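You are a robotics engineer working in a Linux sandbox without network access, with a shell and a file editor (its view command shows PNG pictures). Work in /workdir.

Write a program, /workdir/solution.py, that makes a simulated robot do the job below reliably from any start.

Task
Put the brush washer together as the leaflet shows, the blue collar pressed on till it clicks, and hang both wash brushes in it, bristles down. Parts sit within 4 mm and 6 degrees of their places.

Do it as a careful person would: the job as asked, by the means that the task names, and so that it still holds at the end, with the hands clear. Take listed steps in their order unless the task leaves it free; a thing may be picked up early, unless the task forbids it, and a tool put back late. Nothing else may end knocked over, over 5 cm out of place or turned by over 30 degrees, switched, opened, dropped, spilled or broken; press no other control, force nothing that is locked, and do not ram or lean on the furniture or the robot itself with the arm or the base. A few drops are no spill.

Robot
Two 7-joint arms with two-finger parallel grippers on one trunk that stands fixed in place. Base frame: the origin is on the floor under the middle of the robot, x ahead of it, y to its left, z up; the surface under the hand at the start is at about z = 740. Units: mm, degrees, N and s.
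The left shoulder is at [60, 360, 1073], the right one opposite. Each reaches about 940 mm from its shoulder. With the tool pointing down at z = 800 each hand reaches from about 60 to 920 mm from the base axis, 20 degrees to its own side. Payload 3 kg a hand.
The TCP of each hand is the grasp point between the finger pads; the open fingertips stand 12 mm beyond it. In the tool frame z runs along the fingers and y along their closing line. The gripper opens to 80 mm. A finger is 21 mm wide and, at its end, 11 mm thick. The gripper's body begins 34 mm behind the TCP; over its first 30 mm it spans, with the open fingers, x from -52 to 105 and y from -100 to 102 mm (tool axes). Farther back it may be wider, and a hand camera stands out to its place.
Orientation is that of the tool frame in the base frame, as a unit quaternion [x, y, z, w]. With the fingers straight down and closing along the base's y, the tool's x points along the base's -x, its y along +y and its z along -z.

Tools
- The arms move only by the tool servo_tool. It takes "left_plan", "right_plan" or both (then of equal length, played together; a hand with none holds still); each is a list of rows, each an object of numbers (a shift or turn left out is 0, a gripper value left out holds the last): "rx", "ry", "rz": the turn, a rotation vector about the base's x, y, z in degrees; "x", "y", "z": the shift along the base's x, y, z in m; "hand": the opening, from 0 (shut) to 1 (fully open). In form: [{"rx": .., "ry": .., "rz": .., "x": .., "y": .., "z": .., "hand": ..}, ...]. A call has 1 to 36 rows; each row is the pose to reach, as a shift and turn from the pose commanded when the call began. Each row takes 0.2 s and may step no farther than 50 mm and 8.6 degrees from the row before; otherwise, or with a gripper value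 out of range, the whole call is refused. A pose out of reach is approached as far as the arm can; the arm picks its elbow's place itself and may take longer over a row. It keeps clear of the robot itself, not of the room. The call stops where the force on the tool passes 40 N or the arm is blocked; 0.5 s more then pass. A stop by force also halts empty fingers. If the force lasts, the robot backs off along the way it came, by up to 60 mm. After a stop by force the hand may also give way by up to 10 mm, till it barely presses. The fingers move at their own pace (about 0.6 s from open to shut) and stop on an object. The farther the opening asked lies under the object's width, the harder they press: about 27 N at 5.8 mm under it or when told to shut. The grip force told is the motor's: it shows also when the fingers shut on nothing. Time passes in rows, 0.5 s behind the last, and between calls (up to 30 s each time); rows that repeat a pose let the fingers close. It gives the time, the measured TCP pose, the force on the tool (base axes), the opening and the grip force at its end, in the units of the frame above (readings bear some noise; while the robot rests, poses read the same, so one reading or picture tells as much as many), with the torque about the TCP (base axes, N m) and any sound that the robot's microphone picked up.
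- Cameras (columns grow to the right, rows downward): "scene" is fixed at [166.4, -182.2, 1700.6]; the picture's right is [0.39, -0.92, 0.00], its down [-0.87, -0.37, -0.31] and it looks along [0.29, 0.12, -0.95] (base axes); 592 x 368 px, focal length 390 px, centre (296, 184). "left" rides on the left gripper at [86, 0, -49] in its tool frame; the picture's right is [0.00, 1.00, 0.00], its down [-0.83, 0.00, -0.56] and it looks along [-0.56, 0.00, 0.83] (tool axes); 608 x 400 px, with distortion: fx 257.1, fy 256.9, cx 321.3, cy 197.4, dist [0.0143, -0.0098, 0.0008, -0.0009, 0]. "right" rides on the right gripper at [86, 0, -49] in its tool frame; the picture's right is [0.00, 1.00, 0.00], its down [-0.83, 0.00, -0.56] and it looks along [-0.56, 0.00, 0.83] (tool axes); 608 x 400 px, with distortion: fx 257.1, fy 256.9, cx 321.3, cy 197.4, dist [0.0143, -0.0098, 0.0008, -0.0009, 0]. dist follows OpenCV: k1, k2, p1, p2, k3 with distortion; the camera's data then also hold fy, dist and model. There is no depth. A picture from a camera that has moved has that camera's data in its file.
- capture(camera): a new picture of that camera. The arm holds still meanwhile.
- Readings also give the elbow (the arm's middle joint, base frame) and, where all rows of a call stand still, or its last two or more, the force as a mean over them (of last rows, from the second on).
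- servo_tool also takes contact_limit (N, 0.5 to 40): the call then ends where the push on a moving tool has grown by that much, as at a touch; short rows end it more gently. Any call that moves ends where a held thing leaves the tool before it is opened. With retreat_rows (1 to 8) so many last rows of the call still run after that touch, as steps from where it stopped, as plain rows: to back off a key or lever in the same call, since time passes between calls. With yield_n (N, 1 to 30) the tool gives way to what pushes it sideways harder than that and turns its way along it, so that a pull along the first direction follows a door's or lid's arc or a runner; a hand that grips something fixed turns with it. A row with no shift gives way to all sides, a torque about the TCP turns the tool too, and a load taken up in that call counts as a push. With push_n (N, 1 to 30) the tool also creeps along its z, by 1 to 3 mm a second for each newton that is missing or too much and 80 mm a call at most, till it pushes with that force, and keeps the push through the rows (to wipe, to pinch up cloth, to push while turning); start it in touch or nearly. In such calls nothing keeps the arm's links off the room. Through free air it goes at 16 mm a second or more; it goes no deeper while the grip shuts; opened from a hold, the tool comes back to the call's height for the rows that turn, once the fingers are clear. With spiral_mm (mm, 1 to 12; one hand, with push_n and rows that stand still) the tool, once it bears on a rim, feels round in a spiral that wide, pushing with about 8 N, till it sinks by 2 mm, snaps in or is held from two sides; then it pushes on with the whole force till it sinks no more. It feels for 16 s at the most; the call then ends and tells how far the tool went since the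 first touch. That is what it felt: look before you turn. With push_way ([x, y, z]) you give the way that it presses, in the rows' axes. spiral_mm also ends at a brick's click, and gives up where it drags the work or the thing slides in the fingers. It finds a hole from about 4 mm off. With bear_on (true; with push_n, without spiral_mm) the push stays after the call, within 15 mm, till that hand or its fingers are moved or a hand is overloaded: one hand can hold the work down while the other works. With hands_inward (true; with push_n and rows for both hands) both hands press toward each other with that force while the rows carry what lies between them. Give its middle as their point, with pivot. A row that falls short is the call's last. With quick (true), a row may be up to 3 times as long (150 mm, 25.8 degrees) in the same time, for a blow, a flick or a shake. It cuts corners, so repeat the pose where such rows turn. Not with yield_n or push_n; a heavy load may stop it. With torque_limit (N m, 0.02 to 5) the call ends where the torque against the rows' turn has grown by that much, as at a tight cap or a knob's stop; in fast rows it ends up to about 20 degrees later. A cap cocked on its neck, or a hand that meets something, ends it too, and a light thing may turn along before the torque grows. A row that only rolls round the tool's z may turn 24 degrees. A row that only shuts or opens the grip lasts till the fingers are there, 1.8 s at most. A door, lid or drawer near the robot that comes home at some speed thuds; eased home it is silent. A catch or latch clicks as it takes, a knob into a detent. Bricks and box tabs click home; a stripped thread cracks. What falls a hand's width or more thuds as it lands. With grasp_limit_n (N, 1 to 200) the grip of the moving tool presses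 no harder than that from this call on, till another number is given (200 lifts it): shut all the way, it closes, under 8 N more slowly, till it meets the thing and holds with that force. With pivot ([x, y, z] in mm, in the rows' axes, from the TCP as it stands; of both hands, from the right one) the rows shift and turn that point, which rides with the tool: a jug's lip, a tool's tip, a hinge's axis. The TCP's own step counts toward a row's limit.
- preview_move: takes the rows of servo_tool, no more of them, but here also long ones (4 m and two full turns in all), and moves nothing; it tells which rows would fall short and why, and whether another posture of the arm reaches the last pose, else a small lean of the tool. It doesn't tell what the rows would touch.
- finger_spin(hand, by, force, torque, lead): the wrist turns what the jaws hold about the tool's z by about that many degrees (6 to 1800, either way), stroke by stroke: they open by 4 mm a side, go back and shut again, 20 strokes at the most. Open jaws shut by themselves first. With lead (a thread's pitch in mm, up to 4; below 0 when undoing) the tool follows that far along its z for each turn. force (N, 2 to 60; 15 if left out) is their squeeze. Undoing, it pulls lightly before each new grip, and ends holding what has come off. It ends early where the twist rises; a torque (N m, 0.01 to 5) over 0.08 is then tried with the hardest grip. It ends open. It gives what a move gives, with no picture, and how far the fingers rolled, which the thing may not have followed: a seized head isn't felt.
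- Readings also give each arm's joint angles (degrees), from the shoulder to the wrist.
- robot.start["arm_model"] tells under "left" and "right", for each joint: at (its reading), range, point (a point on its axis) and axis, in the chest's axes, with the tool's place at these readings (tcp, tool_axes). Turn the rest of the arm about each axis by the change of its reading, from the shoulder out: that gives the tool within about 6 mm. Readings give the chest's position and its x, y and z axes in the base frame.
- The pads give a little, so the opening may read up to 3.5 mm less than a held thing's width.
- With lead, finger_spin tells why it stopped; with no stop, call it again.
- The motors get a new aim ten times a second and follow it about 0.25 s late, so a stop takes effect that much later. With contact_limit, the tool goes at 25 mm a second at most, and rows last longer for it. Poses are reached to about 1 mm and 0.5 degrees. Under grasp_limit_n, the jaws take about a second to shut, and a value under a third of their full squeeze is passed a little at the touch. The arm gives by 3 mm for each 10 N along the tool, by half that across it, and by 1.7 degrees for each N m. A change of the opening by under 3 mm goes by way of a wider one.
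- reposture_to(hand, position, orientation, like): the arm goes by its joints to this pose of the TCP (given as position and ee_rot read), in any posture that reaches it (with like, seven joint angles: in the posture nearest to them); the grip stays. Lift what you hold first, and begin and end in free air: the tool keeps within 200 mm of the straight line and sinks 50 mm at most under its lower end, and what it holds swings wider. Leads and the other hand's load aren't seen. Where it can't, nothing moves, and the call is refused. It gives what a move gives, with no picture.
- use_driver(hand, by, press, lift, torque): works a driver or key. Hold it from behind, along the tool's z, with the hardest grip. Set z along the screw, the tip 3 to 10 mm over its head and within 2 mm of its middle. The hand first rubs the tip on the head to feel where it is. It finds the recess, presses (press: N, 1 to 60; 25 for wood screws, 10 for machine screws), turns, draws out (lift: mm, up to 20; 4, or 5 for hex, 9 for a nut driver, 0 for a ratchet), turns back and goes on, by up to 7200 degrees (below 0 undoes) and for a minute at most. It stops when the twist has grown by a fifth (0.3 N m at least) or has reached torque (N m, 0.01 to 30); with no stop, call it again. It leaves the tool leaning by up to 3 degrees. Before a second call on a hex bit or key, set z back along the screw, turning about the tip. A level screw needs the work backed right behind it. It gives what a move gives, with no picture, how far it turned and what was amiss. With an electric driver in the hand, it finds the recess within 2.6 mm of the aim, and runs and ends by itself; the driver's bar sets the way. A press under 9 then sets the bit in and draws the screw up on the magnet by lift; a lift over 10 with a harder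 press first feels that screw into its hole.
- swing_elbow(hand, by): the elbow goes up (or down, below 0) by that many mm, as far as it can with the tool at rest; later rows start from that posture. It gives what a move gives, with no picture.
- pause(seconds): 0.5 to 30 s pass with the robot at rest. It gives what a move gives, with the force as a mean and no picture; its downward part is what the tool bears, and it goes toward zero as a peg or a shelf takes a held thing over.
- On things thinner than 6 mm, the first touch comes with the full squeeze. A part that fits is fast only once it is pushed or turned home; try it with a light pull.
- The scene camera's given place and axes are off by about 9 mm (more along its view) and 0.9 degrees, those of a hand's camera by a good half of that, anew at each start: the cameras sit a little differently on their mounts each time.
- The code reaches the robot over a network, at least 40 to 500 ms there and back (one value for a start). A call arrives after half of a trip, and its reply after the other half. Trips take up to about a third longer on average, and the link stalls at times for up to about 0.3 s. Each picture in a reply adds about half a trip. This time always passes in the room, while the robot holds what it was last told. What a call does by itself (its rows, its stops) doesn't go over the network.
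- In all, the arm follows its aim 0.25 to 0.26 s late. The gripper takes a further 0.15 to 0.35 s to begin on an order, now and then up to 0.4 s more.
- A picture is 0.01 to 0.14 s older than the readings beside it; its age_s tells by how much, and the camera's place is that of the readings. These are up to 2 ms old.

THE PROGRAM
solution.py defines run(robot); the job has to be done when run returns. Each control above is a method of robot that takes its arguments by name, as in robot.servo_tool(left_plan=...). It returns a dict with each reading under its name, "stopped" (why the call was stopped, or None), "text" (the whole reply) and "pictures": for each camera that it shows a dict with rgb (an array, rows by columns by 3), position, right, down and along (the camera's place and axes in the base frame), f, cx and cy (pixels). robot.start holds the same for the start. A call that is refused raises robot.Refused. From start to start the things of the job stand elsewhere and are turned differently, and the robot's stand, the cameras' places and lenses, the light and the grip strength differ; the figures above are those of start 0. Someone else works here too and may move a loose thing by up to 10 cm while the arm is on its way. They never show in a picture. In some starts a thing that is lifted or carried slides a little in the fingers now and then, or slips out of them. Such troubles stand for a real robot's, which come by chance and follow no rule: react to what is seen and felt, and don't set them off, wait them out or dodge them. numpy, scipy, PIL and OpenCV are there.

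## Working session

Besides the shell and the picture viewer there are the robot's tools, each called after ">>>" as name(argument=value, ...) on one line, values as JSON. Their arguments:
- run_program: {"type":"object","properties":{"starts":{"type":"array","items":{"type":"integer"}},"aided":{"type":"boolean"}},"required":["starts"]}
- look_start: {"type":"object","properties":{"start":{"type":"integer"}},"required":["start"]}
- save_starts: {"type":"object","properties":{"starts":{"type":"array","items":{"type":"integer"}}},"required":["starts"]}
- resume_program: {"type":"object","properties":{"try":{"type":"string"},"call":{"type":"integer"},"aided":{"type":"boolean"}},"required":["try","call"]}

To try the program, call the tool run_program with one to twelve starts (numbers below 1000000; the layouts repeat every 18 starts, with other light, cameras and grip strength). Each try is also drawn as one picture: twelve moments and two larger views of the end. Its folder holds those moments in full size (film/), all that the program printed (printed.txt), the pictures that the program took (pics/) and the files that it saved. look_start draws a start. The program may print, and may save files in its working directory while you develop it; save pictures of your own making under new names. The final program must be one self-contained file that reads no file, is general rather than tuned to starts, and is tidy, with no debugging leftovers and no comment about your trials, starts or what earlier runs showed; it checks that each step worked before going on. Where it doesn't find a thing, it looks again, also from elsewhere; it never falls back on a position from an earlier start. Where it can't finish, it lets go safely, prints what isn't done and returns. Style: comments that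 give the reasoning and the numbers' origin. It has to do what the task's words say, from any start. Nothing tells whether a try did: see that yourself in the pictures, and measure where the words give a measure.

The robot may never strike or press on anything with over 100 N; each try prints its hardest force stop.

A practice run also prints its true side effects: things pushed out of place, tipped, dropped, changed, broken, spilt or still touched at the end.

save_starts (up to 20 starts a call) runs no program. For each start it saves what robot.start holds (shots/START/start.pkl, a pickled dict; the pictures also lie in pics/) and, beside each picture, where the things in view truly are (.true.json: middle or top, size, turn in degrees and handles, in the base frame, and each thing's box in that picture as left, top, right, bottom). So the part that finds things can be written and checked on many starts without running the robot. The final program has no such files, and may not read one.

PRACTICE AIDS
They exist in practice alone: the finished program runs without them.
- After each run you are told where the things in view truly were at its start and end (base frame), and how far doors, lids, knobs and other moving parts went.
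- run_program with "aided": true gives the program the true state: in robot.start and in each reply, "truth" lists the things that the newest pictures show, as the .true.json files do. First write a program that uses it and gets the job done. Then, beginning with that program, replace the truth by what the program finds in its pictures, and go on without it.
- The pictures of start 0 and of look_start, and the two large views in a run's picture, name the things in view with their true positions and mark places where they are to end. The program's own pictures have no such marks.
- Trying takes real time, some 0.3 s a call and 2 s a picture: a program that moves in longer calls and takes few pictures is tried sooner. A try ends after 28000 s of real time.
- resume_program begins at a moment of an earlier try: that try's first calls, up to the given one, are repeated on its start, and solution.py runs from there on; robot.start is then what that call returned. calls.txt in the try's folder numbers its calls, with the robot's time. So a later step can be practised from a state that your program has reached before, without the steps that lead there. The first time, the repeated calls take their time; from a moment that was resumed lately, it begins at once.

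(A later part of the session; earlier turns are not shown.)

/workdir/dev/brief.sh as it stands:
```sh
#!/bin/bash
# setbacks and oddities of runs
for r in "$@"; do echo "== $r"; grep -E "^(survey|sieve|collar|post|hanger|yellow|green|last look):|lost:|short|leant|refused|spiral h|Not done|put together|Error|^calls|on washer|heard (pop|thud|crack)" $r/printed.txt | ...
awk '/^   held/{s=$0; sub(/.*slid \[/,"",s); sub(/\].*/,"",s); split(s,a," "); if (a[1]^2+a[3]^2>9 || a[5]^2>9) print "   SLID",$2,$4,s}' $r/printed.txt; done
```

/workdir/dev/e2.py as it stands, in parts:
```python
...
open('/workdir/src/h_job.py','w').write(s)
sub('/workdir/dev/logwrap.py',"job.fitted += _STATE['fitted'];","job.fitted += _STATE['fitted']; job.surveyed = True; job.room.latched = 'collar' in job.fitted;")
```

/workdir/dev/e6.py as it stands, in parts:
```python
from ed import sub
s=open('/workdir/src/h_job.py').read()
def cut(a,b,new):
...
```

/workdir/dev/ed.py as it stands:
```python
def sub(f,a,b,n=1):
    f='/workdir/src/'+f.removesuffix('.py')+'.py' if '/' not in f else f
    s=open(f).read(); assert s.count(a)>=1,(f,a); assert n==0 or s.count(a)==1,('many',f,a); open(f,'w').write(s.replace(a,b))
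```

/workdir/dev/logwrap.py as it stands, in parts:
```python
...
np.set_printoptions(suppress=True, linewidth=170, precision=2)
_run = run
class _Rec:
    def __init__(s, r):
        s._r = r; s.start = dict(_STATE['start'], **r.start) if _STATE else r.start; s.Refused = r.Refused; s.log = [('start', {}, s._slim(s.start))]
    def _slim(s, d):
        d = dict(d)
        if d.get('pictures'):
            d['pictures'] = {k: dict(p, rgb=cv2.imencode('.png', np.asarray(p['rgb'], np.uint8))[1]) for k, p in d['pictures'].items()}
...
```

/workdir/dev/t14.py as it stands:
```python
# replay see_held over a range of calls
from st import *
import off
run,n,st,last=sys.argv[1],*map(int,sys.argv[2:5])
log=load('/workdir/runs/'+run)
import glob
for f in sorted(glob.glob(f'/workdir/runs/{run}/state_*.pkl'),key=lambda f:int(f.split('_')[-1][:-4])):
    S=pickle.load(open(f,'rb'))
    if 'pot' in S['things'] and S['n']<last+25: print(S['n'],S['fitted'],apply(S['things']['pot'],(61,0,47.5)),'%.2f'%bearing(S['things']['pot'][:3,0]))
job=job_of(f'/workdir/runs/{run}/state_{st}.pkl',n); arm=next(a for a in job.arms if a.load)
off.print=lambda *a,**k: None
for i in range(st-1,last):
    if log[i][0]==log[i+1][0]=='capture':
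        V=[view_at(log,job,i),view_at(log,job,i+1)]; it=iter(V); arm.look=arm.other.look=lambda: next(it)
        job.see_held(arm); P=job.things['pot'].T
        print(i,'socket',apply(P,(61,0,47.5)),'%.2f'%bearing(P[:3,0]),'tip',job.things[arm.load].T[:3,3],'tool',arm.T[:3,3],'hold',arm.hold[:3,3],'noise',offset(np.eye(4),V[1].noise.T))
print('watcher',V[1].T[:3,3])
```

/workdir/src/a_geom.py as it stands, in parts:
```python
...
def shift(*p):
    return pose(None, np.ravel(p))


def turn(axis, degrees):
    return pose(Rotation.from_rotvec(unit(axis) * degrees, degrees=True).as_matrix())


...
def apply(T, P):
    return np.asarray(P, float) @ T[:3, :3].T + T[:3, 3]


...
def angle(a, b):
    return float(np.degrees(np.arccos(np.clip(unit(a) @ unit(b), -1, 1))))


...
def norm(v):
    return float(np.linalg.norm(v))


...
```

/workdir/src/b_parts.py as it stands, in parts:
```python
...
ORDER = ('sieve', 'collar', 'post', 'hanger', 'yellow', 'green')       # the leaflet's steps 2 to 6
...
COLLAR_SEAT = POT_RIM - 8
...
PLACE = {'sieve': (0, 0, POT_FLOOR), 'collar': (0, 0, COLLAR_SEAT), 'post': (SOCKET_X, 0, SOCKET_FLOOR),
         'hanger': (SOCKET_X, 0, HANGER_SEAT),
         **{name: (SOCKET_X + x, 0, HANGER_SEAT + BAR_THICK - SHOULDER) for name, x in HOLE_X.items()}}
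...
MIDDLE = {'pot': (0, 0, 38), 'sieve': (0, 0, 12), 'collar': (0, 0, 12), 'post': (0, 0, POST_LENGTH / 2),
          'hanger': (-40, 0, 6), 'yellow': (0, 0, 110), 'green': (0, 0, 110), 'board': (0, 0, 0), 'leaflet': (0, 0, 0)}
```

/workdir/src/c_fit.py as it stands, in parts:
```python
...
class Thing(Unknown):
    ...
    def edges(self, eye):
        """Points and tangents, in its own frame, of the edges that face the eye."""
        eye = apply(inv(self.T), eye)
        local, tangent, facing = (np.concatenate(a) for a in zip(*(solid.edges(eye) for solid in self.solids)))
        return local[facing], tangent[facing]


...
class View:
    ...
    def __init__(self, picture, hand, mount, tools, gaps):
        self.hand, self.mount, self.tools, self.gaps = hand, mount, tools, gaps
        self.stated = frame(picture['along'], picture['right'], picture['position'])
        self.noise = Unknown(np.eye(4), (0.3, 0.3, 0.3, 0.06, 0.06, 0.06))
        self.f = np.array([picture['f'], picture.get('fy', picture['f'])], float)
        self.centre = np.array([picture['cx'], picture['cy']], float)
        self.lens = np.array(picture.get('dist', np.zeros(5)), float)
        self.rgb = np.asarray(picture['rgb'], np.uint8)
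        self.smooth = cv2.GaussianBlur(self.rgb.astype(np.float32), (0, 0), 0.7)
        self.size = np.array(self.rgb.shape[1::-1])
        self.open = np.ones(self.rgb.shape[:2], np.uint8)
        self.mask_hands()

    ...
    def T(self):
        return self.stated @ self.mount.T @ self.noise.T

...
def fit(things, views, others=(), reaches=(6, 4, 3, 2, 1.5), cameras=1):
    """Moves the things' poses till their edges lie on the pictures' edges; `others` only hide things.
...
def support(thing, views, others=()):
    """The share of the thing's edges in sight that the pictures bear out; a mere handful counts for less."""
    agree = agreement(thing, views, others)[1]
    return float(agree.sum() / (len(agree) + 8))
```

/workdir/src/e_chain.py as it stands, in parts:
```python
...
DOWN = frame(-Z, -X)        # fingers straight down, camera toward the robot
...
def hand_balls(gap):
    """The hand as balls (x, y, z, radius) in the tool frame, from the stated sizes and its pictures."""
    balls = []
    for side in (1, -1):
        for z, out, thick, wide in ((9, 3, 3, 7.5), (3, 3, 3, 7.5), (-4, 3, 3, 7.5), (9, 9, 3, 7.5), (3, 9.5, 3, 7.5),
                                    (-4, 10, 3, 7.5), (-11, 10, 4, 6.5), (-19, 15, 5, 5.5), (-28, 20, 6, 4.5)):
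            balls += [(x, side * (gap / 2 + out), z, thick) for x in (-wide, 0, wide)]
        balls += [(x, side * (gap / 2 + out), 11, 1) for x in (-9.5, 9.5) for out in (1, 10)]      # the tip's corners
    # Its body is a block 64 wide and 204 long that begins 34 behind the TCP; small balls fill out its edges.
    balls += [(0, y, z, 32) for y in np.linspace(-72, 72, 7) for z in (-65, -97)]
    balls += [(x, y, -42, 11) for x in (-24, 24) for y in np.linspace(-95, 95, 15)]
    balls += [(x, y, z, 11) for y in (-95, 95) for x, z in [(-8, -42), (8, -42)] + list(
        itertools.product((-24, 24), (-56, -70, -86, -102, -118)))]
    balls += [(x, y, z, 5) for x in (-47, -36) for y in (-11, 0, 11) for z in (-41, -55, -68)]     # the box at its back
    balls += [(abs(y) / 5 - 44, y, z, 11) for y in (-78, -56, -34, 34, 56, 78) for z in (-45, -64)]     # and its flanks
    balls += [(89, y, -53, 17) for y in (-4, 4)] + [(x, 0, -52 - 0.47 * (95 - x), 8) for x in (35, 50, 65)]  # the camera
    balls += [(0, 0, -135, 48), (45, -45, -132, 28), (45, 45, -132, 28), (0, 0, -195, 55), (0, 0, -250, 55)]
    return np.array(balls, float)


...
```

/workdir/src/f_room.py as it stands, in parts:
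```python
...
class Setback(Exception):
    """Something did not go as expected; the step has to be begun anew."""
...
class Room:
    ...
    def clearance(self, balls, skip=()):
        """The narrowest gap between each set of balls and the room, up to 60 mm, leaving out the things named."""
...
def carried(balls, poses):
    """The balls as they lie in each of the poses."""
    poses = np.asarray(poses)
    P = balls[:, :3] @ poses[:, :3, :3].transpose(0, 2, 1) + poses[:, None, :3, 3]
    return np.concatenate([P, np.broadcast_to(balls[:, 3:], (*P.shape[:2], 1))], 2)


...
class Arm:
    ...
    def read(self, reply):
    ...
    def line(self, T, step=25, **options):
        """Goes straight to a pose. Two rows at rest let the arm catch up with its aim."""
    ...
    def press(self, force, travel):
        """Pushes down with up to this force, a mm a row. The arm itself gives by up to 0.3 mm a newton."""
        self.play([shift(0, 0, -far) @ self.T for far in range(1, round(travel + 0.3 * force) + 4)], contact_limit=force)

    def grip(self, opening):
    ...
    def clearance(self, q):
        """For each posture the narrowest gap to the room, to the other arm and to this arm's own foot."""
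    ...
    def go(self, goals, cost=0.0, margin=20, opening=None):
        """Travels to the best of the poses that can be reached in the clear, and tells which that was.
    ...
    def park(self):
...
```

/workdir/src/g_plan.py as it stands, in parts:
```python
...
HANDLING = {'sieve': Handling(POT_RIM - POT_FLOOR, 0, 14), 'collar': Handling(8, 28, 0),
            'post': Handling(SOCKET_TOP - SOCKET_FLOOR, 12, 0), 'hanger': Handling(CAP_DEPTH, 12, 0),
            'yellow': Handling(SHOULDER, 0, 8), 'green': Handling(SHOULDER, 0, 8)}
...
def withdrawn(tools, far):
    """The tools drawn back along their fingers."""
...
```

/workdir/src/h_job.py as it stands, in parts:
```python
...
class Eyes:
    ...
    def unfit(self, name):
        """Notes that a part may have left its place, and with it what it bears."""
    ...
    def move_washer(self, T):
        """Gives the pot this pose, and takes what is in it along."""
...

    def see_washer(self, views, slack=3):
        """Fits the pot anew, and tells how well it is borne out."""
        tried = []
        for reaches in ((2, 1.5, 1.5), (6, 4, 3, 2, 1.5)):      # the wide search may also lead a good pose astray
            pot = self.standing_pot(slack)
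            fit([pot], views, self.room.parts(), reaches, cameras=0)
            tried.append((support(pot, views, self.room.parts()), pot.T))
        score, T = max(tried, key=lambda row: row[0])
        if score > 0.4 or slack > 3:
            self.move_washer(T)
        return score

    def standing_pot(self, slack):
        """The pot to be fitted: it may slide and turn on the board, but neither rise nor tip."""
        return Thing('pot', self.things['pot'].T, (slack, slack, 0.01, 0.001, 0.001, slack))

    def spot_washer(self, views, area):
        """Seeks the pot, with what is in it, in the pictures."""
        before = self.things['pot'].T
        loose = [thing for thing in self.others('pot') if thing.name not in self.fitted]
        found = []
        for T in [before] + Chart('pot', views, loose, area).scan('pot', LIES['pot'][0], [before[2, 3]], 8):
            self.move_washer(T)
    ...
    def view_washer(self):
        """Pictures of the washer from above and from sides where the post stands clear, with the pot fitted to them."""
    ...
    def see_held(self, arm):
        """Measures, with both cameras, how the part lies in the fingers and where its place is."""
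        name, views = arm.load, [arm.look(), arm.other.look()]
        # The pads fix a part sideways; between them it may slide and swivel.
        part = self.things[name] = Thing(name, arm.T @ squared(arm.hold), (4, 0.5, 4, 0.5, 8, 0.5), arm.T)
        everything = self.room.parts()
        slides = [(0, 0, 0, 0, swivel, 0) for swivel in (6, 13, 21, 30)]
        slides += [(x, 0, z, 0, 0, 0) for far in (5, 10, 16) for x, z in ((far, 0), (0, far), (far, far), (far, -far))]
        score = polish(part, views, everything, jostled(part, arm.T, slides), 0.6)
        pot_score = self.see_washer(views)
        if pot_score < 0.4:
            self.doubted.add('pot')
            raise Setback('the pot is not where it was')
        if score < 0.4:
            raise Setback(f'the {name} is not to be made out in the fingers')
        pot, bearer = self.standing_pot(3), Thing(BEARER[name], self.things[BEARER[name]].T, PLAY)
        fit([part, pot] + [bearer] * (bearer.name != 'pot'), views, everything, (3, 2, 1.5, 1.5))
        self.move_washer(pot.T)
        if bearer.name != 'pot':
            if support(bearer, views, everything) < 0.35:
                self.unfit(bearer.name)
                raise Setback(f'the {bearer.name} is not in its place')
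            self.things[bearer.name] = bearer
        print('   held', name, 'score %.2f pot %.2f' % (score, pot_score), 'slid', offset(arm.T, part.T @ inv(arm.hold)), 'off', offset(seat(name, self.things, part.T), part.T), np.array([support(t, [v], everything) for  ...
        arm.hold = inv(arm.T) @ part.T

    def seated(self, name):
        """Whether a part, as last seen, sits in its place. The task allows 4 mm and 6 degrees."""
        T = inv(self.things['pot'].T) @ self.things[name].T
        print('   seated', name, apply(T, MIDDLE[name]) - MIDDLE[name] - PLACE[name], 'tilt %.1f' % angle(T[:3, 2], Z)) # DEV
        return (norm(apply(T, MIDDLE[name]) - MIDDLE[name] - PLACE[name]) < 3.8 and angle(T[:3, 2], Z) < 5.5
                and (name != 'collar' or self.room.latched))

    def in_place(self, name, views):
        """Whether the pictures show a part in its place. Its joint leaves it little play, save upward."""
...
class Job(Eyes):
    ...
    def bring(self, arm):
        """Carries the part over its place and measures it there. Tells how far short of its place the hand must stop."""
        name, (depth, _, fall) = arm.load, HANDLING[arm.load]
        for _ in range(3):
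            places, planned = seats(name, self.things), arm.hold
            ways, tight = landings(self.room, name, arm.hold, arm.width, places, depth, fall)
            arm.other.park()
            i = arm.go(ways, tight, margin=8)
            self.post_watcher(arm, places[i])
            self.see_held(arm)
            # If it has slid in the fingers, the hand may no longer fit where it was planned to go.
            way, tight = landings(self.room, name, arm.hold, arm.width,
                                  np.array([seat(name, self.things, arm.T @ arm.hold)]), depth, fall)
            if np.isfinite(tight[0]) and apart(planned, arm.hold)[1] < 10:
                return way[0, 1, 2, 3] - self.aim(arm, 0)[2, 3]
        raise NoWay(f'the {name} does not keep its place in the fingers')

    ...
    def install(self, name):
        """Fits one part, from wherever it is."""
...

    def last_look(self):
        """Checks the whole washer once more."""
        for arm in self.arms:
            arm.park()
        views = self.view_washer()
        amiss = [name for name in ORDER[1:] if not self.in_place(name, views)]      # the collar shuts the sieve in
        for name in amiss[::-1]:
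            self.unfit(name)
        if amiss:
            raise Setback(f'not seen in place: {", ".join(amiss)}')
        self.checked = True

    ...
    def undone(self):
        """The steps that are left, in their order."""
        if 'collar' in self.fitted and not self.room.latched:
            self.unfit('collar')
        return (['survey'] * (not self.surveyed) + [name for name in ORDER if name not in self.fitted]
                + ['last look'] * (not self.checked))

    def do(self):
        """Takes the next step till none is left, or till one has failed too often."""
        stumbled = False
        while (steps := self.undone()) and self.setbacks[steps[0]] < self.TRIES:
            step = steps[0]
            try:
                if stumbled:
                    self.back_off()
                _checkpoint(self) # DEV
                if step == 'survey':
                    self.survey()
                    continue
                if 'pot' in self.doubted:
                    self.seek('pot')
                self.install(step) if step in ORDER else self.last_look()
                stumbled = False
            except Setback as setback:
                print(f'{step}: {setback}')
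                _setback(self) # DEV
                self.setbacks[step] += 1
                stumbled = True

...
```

View /workdir/dev/v.png

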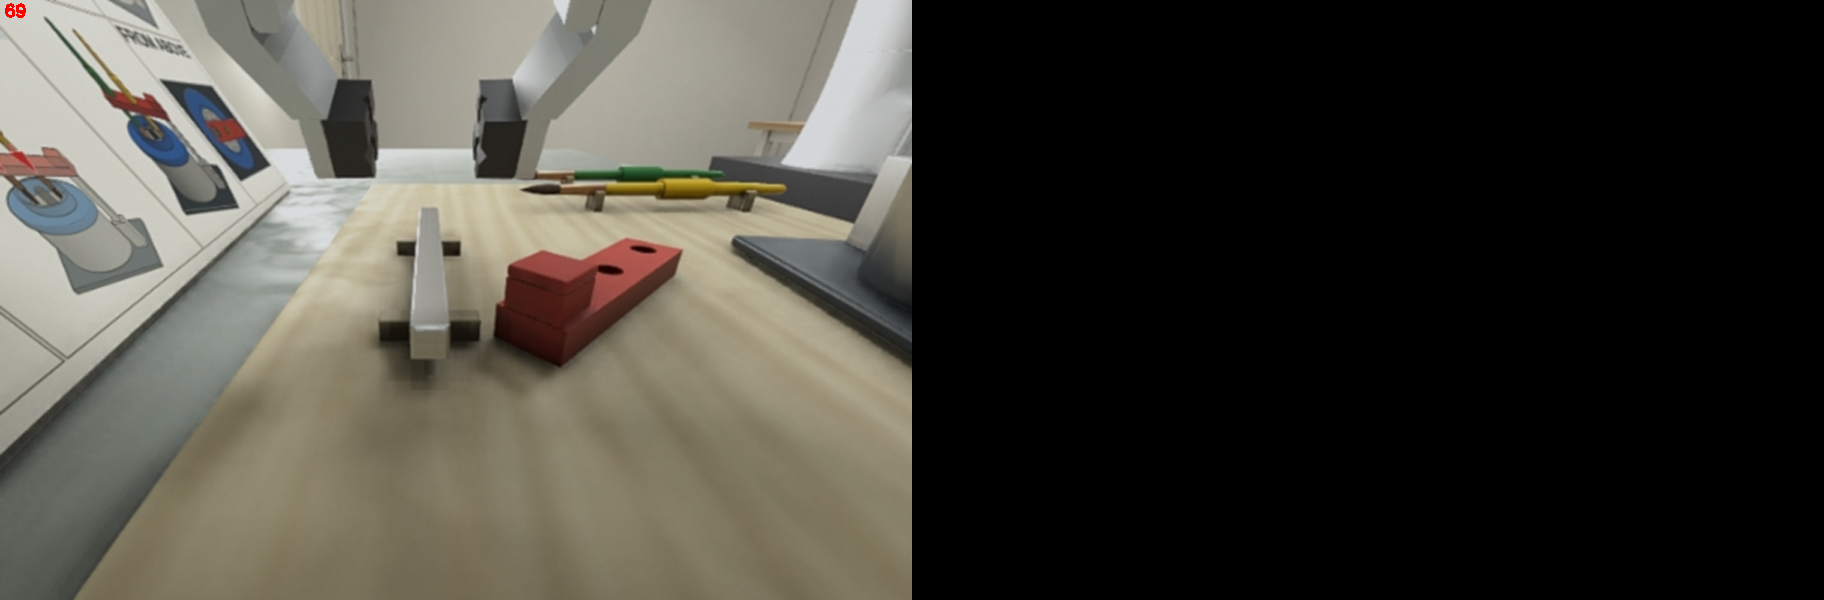

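```bash
cd /workdir/dev; export OMP_NUM_THREADS=1; cat > e8.py <<'E'
from ed import sub
import re
s=open('/workdir/src/h_job.py').read()
a=s.index('    def see_washer(self'); b=s.index('    def standing_pot')
s=s[:a]+'''    def see_washer(self, views, slack=3):
        """Fits the pot anew, and tells how well it is borne out. A view from the side is vague about distance, so
        unless the pot has plainly moved, what was known of it counts too and the views are brought into line with it."""
        parts, moved, kept = self.room.parts(), self.standing_pot(slack), self.standing_pot(0.5)

        def forget_noise():
            for view in views:
                view.noise.T = view.noise.guess

        forget_noise()
        fit([moved], views, parts, cameras=0)
        moved_score = support(moved, views, parts)
        fit([kept], views, parts, (3, 2, 1.5, 1.5))
        pot, score = kept, support(kept, views, parts)
        if moved_score > score + 0.03:
            pot, score = moved, moved_score
            forget_noise()
        if score > 0.4 or slack > 3:
            self.move_washer(pot.T)
        return score

'''+s[b:]
open('/workdir/src/h_job.py','w').write(s)
sub('h_job','pot, bearer = self.standing_pot(3),','pot, bearer = self.standing_pot(0.5),')
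sub('c_fit','(0.3, 0.3, 0.3, 0.06, 0.06, 0.06)','(0.4, 0.4, 0.4, 0.1, 0.1, 0.1)')
sub('h_job','''        return (norm(apply(T, MIDDLE[name]) - MIDDLE[name] - PLACE[name]) < 3.8 and angle(T[:3, 2], Z) < 5.5
                and (name != 'collar' or self.room.latched))''','''        return norm(apply(T, MIDDLE[name]) - MIDDLE[name] - PLACE[name]) < 3.8 and angle(T[:3, 2], Z) < 5.5''')
sub('h_job','''        if 'collar' in self.fitted and not self.room.latched:
            self.unfit('collar')
        return (['survey'] * (not self.surveyed) + [name for name in ORDER if name not in self.fitted]
                + ['last look'] * (not self.checked))''','''        return (['survey'] * (not self.surveyed) + ['click'] * ('collar' in self.fitted and not self.room.latched)
                + [name for name in ORDER if name not in self.fitted] + ['last look'] * (not self.checked))''')
sub('h_job','''                self.install(step) if step in ORDER else self.last_look()
''','''                {'click': self.click, 'last look': self.last_look}.get(step, functools.partial(self.install, step))()
''')
sub('h_job','''    def last_look(self):''','''    def click(self):
        """Presses on a collar that lies in its place but is out of its catch, with shut fingertips on its rim."""
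        if not self.in_place('collar', self.view_washer()):
            self.unfit('collar')
            raise Setback('the collar is not in its place')
        pot = self.things['pot'].T
        arm = sorted(self.arms, key=lambda arm: -arm.side * pot[1, 3])[self.setbacks['click'] % 2]
        arm.other.park()
        arm.grip(0)
        spots = np.array(list(itertools.product(range(0, 360, 30), (0, 15, 30), (0, 90, 180, 270))))
        # The fingertips start 8 mm over the flange, and the hand may lean outward to clear the hanger.
        tools = np.array([pot @ turn(Z, side) @ shift(44, 0, COLLAR_SEAT + 20) @ turn(Y, lean) @ turn(Z, spin)
                          @ withdrawn(DOWN, 12) for side, lean, spin in spots])
        ways = np.stack([withdrawn(tools, 40), tools, shift(0, 0, -8) @ tools], 1)
        free = self.room.clearance(carried(hand_balls(0), ways.reshape(-1, 4, 4)), skip=['collar']).reshape(-1, 3).min(1)
        cost = np.where(free > 4, spots[:, 1] / 15, np.inf)
        for _ in range(2):
            i = arm.go(ways, cost, margin=8)
            arm.line(tools[i], contact_limit=5)
            arm.press(HANDLING['collar'].press / 2, 8)
            arm.line(ways[i, 0], contact_limit=10)
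            if self.room.latched:
                return
            cost += 5 * np.cos(np.radians(spots[:, 0] - spots[i, 0]))
        self.room.latched = True        # pressed down on both sides it has latched, even if the click was missed

    def last_look(self):''')
sub('h_job','''            i = arm.go(ways, tight, margin=8)
            self.post''','''            i = arm.go(ways, tight, margin=6)
            self.post''')
sub('e_chain','''    # Its body is a block 64 wide and 204 long that begins 34 behind the TCP; small balls fill out its edges.
    balls += [(0, y, z, 32) for y in np.linspace(-72, 72, 7) for z in (-65, -97)]
    balls += [(x, y, -42, 11) for x in (-24, 24) for y in np.linspace(-95, 95, 15)]
    balls += [(x, y, z, 11) for y in (-95, 95)''','''    # Its body is a block 64 wide and 204 long that begins 34 behind the TCP; small balls fill out its edges.
    # It is taken 5 mm larger, as a slight turn of the hand moves its ends a good deal.
    balls += [(0, y, z, 35) for y in np.linspace(-72, 72, 7) for z in (-65, -97)]
    balls += [(x, y, -42, 13) for x in (-24, 24) for y in np.linspace(-95, 95, 15)]
    balls += [(x, y, z, 14) for y in (-95, 95)''')
sub('e_chain',"[(-8, -42), (8, -42)] + list(\n        itertools.product((-24, 24), (-56, -70, -86, -102, -118)))]","[(-8, -42), (8, -42)] + list(\n        itertools.product((-24, 24), (-42, -56, -70, -86, -102, -118)))]")
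sub('/workdir/dev/logwrap.py','_run = run\n','''_run = run
import builtins as _b
_LOG = open('log.txt', 'w')
def print(*a, **k):
    _b.print(*a, **k, file=_LOG, flush=True)
    if not str(a[0]).startswith((' ', '--', '!!', 'calib')): _b.print(*a, **k)
''')
E
python e8.py; sed -i 's/printed.txt/log.txt/g' brief.sh; for r in ../runs/01[4-8]*; do cp $r/printed.txt $r/log.txt; done; cd ..; dev/build.sh; cd dev; cat off.py | head -12; sed -i "s|^job=job_of.*|&\nif len(sys.argv)>5: job.move_washer(pickle.load(open(f'/workdir/runs/{run}/state_{sys.argv[5]}.pkl','rb'))['things']['pot'])|" t14.py; python t14.py 018_start24 6 120 163 107 | tail -10 | cut -c1-210
```

```text
1904 solution.py
import pickle,sys,time,glob,json
for f in sorted(glob.glob('/workdir/src/*.py')): exec(compile(open(f).read(),f,'exec'))
np.set_printoptions(suppress=True,linewidth=170,precision=2)
def draw(views,things,out='/workdir/dev/v.png',zoom=2,cols=3,crop=True,mask=False,maxw=1500):
    ims=[]
    for v in views:
        im=v.rgb[:,:,::-1].copy()
        if mask: im[v.open==0]//=2
        im=cv2.resize(im,None,fx=zoom,fy=zoom,interpolation=cv2.INTER_CUBIC); al=[]
        for t in things:
            _,p,n=v.outline(t,things); al.append(p)
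            for u in p: cv2.circle(im,tuple(int(round(a)) for a in (u+0.5)*zoom-0.5),1 if zoom>1.5 else 0,(0,255,0) if t.name!='green' else (255,0,255),-1)
119 socket [610.17  33.36 798.62] 11.79 tip [610.03  34.36 841.1 ] tool [610.9  28.4 959.3] hold [95.63  0.13 69.72] noise [-0.22  0.21 -0.01 -0.06 -0.05  0.01]
122 socket [610.41  33.55 798.62] 11.95 tip [611.08  33.66 806.1 ] tool [611.9  29.4 925.3] hold [96.48  0.18 70.14] noise [-0.18  0.18 -0.01 -0.06 -0.05  0.  ]
125 socket [610.62  33.72 798.62] 12.07 tip [611.58  35.43 802.34] tool [612.2  31.1 921.8] hold [96.68 -0.03 70.3 ] noise [-0.17  0.17 -0.01 -0.05 -0.04  0.  ]
130 socket [610.72  33.84 798.62] 12.10 tip [612.02  34.87 799.46] tool [613.2  29.7 925.5] hold [102.59   0.6   73.41] noise [-0.14  0.16 -0.01 -0.05 -0.03 -0.  ]
138 socket [610.93  33.79 798.62] 12.07 tip [613.32  32.24 799.29] tool [613.5  31.  916.4] hold [97.32  0.6  65.15] noise [-0.04  0.06 -0.04 -0.03 -0.01 -0.01]
142 socket [610.93  34.04 798.62] 12.19 tip [610.93  34.88 808.28] tool [612.5  31.5 926. ] hold [97.91  0.99 65.46] noise [-0.11  0.13 -0.   -0.04 -0.02 -0.  ]
150 socket [610.97  34.14 798.62] 12.20 tip [615.96  33.31 798.88] tool [616.6  29.9 913.5] hold [95.23  1.07 63.88] noise [-0.11  0.09 -0.01 -0.04 -0.02 -0.  ]
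154 socket [611.01  34.17 798.62] 12.20 tip [610.66  34.97 805.54] tool [612.   31.5 920.8] hold [95.43  0.9  64.74] noise [-0.11  0.07 -0.02 -0.03 -0.03 -0.01]
162 socket [610.31  34.02 798.62] 12.35 tip [610.32  33.29 766.01] tool [608.9  31.6 881.3] hold [97.16  0.27 62.1 ] noise [-0.04  0.12 -0.01 -0.05 -0.01 -0.01]
watcher [731.75 244.27 901.6 ]
```

```bash
cd /workdir; ls; ls dev src runs; wc -l src/*; cat dev/build.sh
```

```text
__pycache__
dev
pics
runs
shots
solution.py
src
start0
dev:
D_pot.json
a.log
b.log
brief.sh
build.sh
crop.py
e1.py
e2.py
e3.py
e4.py
e5.py
e6.py
e7.py
e8.py
ed.py
fake.py
hands.py
hv.py
l.log
lg.py
lib0.py
logwrap.py
m.py
meas.py
meas_b.py
meas_f.py
meas_l.py
meas_pot.py
mont.py
mont0.png
mont1.png
nz.py
off.py
pic.py
rel.py
s.pkl
s2.pkl
sp.py
st.py
t1.py
t10.py
t11.py
t12.py
t13.py
t14.py
t2.py
t3.py
t4.py
t5.py
t6.py
t7.py
t8.py
t9.py
v.png
v2.png
views.pkl
x_arm.py
x_phys.py
x_stop.py
x_survey.py

runs:
002_start1
003_start0
004_start0
005_start0
006_start2
007_start0
008_start0
008_start1
008_start2
008_start3
008_start4
008_start5
009_start8
010_start8
011_start8
012_start8
013_start8
014_start8
015_start0
015_start3
016_start20
016_start22
016_start25
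017_start19
017_start23
017_start31
017_start32
017_start34
017_start35
018_start24
018_start27
018_start28
018_start29
018_start30
018_start33
018_start37
018_start49
018_start50
018_start53

src:
a_geom.py
b_parts.py
c_fit.py
d_find.py
e_chain.py
f_room.py
g_plan.py
h_job.py
  210 src/a_geom.py
   64 src/b_parts.py
  206 src/c_fit.py
  233 src/d_find.py
  127 src/e_chain.py
  271 src/f_room.py
  192 src/g_plan.py
  553 src/h_job.py
 1856 total
#!/bin/bash
# build.sh            -> development build (records calls)
# build.sh final      -> clean build
# build.sh x file.py  -> experiment: library + file
cd /workdir
if [ "$1" = final ]; then cat src/*.py | grep -v '# DEV$' > solution.py
elif [ "$1" = x ]; then cat src/*.py "$2" dev/logwrap.py > solution.py
elif [ "$1" = resume ]; then cat src/*.py dev/logwrap.py $3 > solution.py; python -c "print('_STATE = _pk.loads(%r)' % open('$2','rb').read())" >> solution.py
else cat src/*.py dev/logwrap.py > solution.py; fi
python -m py_compile solution.py && wc -l solution.py
```

```bash
cd /workdir; cat src/a_geom.py src/b_parts.py
```

```text
import functools
import itertools
import math
import re
from collections import Counter, namedtuple

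import cv2
import numpy as np
from scipy.linalg import block_diag
from scipy.spatial.distance import cdist
from scipy.spatial.transform import Rotation

# ------------------------------------------------------------------ geometry
# Lengths are in mm, angles in degrees. A pose is a 4 x 4 matrix.

X, Y, Z = np.eye(3)


def unit(v):
    v = np.asarray(v, float)
    return v / (np.linalg.norm(v, axis=-1, keepdims=True) + 1e-12)


def pose(R=None, p=(0, 0, 0)):
    T = np.eye(4)
    T[:3, :3] = np.eye(3) if R is None else R
    T[:3, 3] = p
    return T


def shift(*p):
    return pose(None, np.ravel(p))


def turn(axis, degrees):
    return pose(Rotation.from_rotvec(unit(axis) * degrees, degrees=True).as_matrix())


def inv(T):
    return pose(T[:3, :3].T, -T[:3, :3].T @ T[:3, 3])


def apply(T, P):
    return np.asarray(P, float) @ T[:3, :3].T + T[:3, 3]


def frame(z, x, p=(0, 0, 0)):
    """The pose with this z axis and its x axis as near to x as can be."""
    z = unit(z)
    y = unit(np.cross(z, x))
    return pose(np.column_stack([np.cross(y, z), y, z]), p)


def rotvec(R):
    return Rotation.from_matrix(R[:3, :3]).as_rotvec(degrees=True)


def angle(a, b):
    return float(np.degrees(np.arccos(np.clip(unit(a) @ unit(b), -1, 1))))


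def heading(degrees):
    return np.array([np.cos(np.radians(degrees)), np.sin(np.radians(degrees)), 0])


def bearing(v):
    return float(np.degrees(np.arctan2(v[1], v[0])))


def norm(v):
    return float(np.linalg.norm(v))


# ---------------------------------------------------------------- the solids
# A solid tells where a camera should see its edges (points, tangents and which
# of them face the eye) and where rays first meet it.

class Box:
    """A block from corner lo to corner hi, its edges rounded by `radius`."""

    def __init__(self, lo, hi, radius=0.0, step=4.0, creases=True, foot=True):
        self.lo, self.hi = np.array(lo, float), np.array(hi, float)
        self.radius, self.creases = radius, creases
        mid, half = (self.lo + self.hi) / 2, (self.hi - self.lo) / 2
        rows = []
        for a in range(3):
            t, b, c = np.eye(3)[[a, (a + 1) % 3, (a + 2) % 3]]
            for s in spaced(2 * half[a], step):
                for n1 in (b, -b):
                    for n2 in (c, -c):
                        if foot or (n1 + n2)[2] >= 0:
                            rows.append([mid + t * half * (2 * s - 1) + (n1 + n2) * (half - radius), t, n1, n2])
        self.core, self.tangent, self.n1, self.n2 = np.array(rows).transpose(1, 0, 2)

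    def edges(self, eye):
        sight = eye - self.core
        a, b = (sight * self.n1).sum(1), (sight * self.n2).sum(1)
        outline = (a > 0) != (b > 0)
        # On a rounded edge the outline lies where the surface is square to the sight line.
        out = np.where(outline[:, None], np.abs(b)[:, None] * self.n1 + np.abs(a)[:, None] * self.n2,
                       self.n1 + self.n2)
        return self.core + self.radius * unit(out), self.tangent, outline | (self.creases & (a > 0))

    def first_hit(self, eye, rays):
        with np.errstate(divide='ignore', invalid='ignore'):
            a, b = (self.lo + 0.6 * self.radius - eye) / rays, (self.hi - 0.6 * self.radius - eye) / rays
        near, far = np.minimum(a, b).max(1), np.maximum(a, b).min(1)
        return np.where((near < far) & (near > 0), near, np.inf)

    def distance(self, P):
        d = np.maximum(self.lo - P, P - self.hi)
        return np.linalg.norm(np.maximum(d, 0), axis=1) + np.minimum(d.max(1), 0)


class Lathe:
    """A turned body round the z axis through `at`. The profile's (r, z) corners run
    counter-clockwise; those listed in `rings` show as lines even inside the outline."""

    def __init__(self, profile, rings=(), at=(0, 0, 0), step=4.0):
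        self.profile, self.at = np.array(profile, float), np.array(at, float)
        d = np.roll(self.profile, -1, 0) - self.profile
        normal = unit(np.column_stack([d[:, 1], -d[:, 0]]))
        sides, circles = [], []
        for i, (r, z) in enumerate(self.profile):
            if normal[i, 0] > 1e-6:
                sides += [[r + s * d[i, 0], z + s * d[i, 1], *normal[i], sign]
                          for s in spaced(norm(d[i]), step) for sign in (1, -1)]
            if r > 0:
                circles += [[r, z, *normal[i - 1], *normal[i], 2 * np.pi * s, i in rings]
                            for s in spaced(2 * np.pi * r, min(step, r / 3))]
        self.sides, self.circles = np.reshape(sides, (-1, 5)).T, np.array(circles, float).T

    def edges(self, eye):
        eye = eye - self.at
        far, toward = np.hypot(eye[0], eye[1]) + 1e-9, np.arctan2(eye[1], eye[0])
        r, z, nr, nz, sign = self.sides
        cosine = (r - nz * (eye[2] - z) / nr) / far
        a = toward + sign * np.arccos(np.clip(cosine, -1, 1))
        P = np.column_stack([r * np.cos(a), r * np.sin(a), z])
        T = np.column_stack([-nz * np.cos(a), -nz * np.sin(a), nr])
        r, z, nr1, nz1, nr2, nz2, a, ring = self.circles
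        radial, up = far * np.cos(a - toward) - r, eye[2] - z
        front1, front2 = nr1 * radial + nz1 * up > 0, nr2 * radial + nz2 * up > 0
        return (np.vstack([P, np.column_stack([r * np.cos(a), r * np.sin(a), z])]) + self.at,
                np.vstack([T, np.column_stack([-np.sin(a), np.cos(a), 0 * a])]),
                np.r_[np.abs(cosine) < 0.97, (front1 != front2) | (front1 & (ring > 0))])

    def first_hit(self, eye, rays):
        eye = eye - self.at
        best = np.full(len(rays), np.inf)
        flat2, mixed, eye2 = (rays[:, :2] ** 2).sum(1), rays[:, :2] @ eye[:2], eye[:2] @ eye[:2]
        with np.errstate(divide='ignore', invalid='ignore'):
            for (r0, z0), (r1, z1) in zip(self.profile, np.roll(self.profile, -1, 0)):
                if abs(z1 - z0) < 1e-6:
                    t = (z0 - eye[2]) / rays[:, 2]
                    r2 = flat2 * t * t + 2 * mixed * t + eye2
                    best = np.where((t > 0) & (t < best) & ((r2 - r0 * r0) * (r2 - r1 * r1) < 0), t, best)
                elif r0 + r1 > 0:
                    slope = (r1 - r0) / (z1 - z0)
                    k0, k1 = r0 + slope * (eye[2] - z0), slope * rays[:, 2]
                    a, b, c = flat2 - k1 * k1, mixed - k0 * k1, eye2 - k0 * k0
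                    root = np.sqrt(b * b - a * c)
                    for t in ((-b - root) / a, (-b + root) / a):
                        z = eye[2] + t * rays[:, 2]
                        best = np.where((t > 0) & (t < best) & ((z - z0) * (z - z1) < 0), t, best)
        return best

    def distance(self, P):
        P = P - self.at
        Q = np.column_stack([np.hypot(P[:, 0], P[:, 1]), P[:, 2]])[:, None] - self.profile
        d = np.roll(self.profile, -1, 0) - self.profile
        along = np.clip((Q * d).sum(2) / (d * d).sum(1), 0, 1)
        gap = np.linalg.norm(Q - along[..., None] * d, axis=2).min(1)
        share = Q[..., 1] / (d[:, 1] + 1e-12)
        inside = ((share >= 0) & (share < 1) & (share * d[:, 0] > Q[..., 0])).sum(1) % 2
        return np.where(inside, -gap, gap)


class Line:
    """A closed line on a surface, such as the mouth of a hole; it hides nothing."""

    def __init__(self, corners, normal=Z, step=4.0):
        corners = np.array(corners, float)
        rows = [[a + s * (b - a), unit(b - a)] for a, b in zip(corners, np.roll(corners, -1, 0))
                for s in spaced(norm(b - a), step)]
        (self.points, self.tangent), self.normal = np.array(rows).transpose(1, 0, 2), normal

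    def edges(self, eye):
        return self.points, self.tangent, unit(eye - self.points) @ self.normal > 0.2

    def first_hit(self, eye, rays):
        return np.full(len(rays), np.inf)

    def distance(self, P):
        return np.full(len(P), np.inf)


def spaced(length, step):
    """Where to sample an edge, as fractions of it; corners are left out as they blur."""
    count = max(1, int(length / step))
    return (np.arange(count) + 1) / (count + 1)


def circle(x, y, z, r, count=20):
    r = r / np.cos(np.pi / count)       # the sides' middles then lie on the circle
    return [np.array([x, y, z]) + r * heading(a) for a in np.arange(count) * 360 / count]


def square(x, y, z, side):
    return [(x + a * side / 2, y + b * side / 2, z) for a, b in ((1, 1), (-1, 1), (-1, -1), (1, -1))]


# ----------------------------------------------------------------- the parts
# All sizes were measured by fitting these shapes to close pictures from several sides.

ORDER = ('sieve', 'collar', 'post', 'hanger', 'yellow', 'green')       # the leaflet's steps 2 to 6
BEARER = {'sieve': 'pot', 'collar': 'pot', 'post': 'pot', 'hanger': 'post', 'yellow': 'hanger', 'green': 'hanger'}
PLAY = (0.7, 0.7, 0.5, 0.8, 0.8, 1.5)       # how far post and hanger may shift and turn in their joints

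BOARD_THICK, BOARD_RIM = 10.7, np.array([(165, 240, 0), (-165, 240, 0), (-165, -240, 0), (165, -240, 0)])
PLATE_TOP, POT_FLOOR, POT_RIM = 7.5, 11.5, 76.3
COLLAR_SEAT = POT_RIM - 8
SOCKET_X, SOCKET_FLOOR, SOCKET_TOP = 61.0, 13.5, 47.5
POST_LENGTH = 131.0
BAR_THICK, CAP_TOP, CAP_DEPTH = 11.8, 25.6, 22.0
HOLE_X = {'yellow': -44.0, 'green': -78.0}      # the leaflet hangs the yellow brush next to the post
SHOULDER = 99.3                                 # from a brush's tip to the step that it hangs by
HANGER_SEAT = SOCKET_FLOOR + POST_LENGTH - CAP_DEPTH
PLACE = {'sieve': (0, 0, POT_FLOOR), 'collar': (0, 0, COLLAR_SEAT), 'post': (SOCKET_X, 0, SOCKET_FLOOR),
         'hanger': (SOCKET_X, 0, HANGER_SEAT),
         **{name: (SOCKET_X + x, 0, HANGER_SEAT + BAR_THICK - SHOULDER) for name, x in HOLE_X.items()}}
THINNEST = 2.0                                  # fingers nearer than this hold nothing

BRUSH = [Lathe([(0, 0), (2.4, 7), (3.5, 14), (3.7, 27.3), (4.3, 59.4), (4.3, SHOULDER), (7, SHOULDER), (7, 131.5),
                (4.55, 135.5), (4.25, 160), (2.7, 186.7), (0, 188.7)], rings=(3, 4, 6), step=2.5)]

# Each part's z axis points up as it will sit in the washer.
SHAPES = {
    # Origin under the pot's middle, x toward the socket. The plate's lower edges drown in its shadow.
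    'pot': [Box((-55, -55, 0), (78, 55, PLATE_TOP), 1.3, creases=False, foot=False),
            Lathe([(0, PLATE_TOP), (44, PLATE_TOP), (44, POT_RIM - 0.6), (43.4, POT_RIM), (41.4, POT_RIM),
                   (40.8, POT_RIM - 0.6), (40.8, POT_FLOOR), (0, POT_FLOOR)], rings=(5,)),
            Box((SOCKET_X - 9.3, -9.3, PLATE_TOP), (SOCKET_X + 9.3, 9.3, SOCKET_TOP), step=2.5, foot=False),
            Line(square(SOCKET_X, 0, SOCKET_TOP, 10.55), step=2)],
    # Origin between its feet, which hide under the disc.
    'sieve': [Lathe([(0, 11), (38.5, 11), (38.5, 12.6), (2.5, 12.6), (2.5, 65), (5.3, 65), (6.3, 66), (6.3, 83),
                     (4.3, 85), (0, 85)], rings=(2,), step=2.5)],
    'collar': [Lathe([(44.5, 0), (47.8, 0), (47.8, 10.6), (46.8, 11.6), (29.5, 11.6), (29.5, 25.2), (26.3, 25.2),
                      (26.3, 8), (44.5, 8)], rings=(5, 6), step=3)],
    'post': [Box((-5, -5, 0), (5, 5, POST_LENGTH), 0.3, step=2.5)],
    # Origin in the mouth of the square hole under the cap, the arm along -x.
    'hanger': [Box((-90, -12, 0), (9.3, 12, BAR_THICK), step=3),
               Box((-9.2, -9.2, BAR_THICK), (9.2, 9.2, CAP_TOP), step=2.5, foot=False)]
    + [Line(circle(x, 0, BAR_THICK, 5.05)) for x in HOLE_X.values()],
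    'yellow': BRUSH,
    'green': BRUSH,
    # Origin in the middle of its top, x across it and away from the robot.
    'board': [Line(BOARD_RIM, step=10)],
    # Origin under the middle of its lower edge, x away from the robot; the sheet leans back by 30 degrees.
    'leaflet': [Line([(0, -210, 5), (0, 210, 5), (150.5, 210, 265), (150.5, -210, 265)], (-0.87, 0, 0.5), step=10)],
}


def skin(solids):
    """Points all over a shape, about 8 mm apart."""
    points = np.vstack([solid.edges(900 * side)[0] for solid in solids for side in (X, Y)])
    return points[np.unique(np.round(points / 8), axis=0, return_index=True)[1]]


SKIN = {name: skin(solids) for name, solids in SHAPES.items()}
SKIN['sieve'] = np.vstack([SKIN['sieve'], circle(0, 0, 0, 30, 12)])        # its feet
BOUNDS = {name: Box(points.min(0) - 5, points.max(0) + 5, step=1000) for name, points in SKIN.items()}
MIDDLE = {'pot': (0, 0, 38), 'sieve': (0, 0, 12), 'collar': (0, 0, 12), 'post': (0, 0, POST_LENGTH / 2),
          'hanger': (-40, 0, 6), 'yellow': (0, 0, 110), 'green': (0, 0, 110), 'board': (0, 0, 0), 'leaflet': (0, 0, 0)}
```

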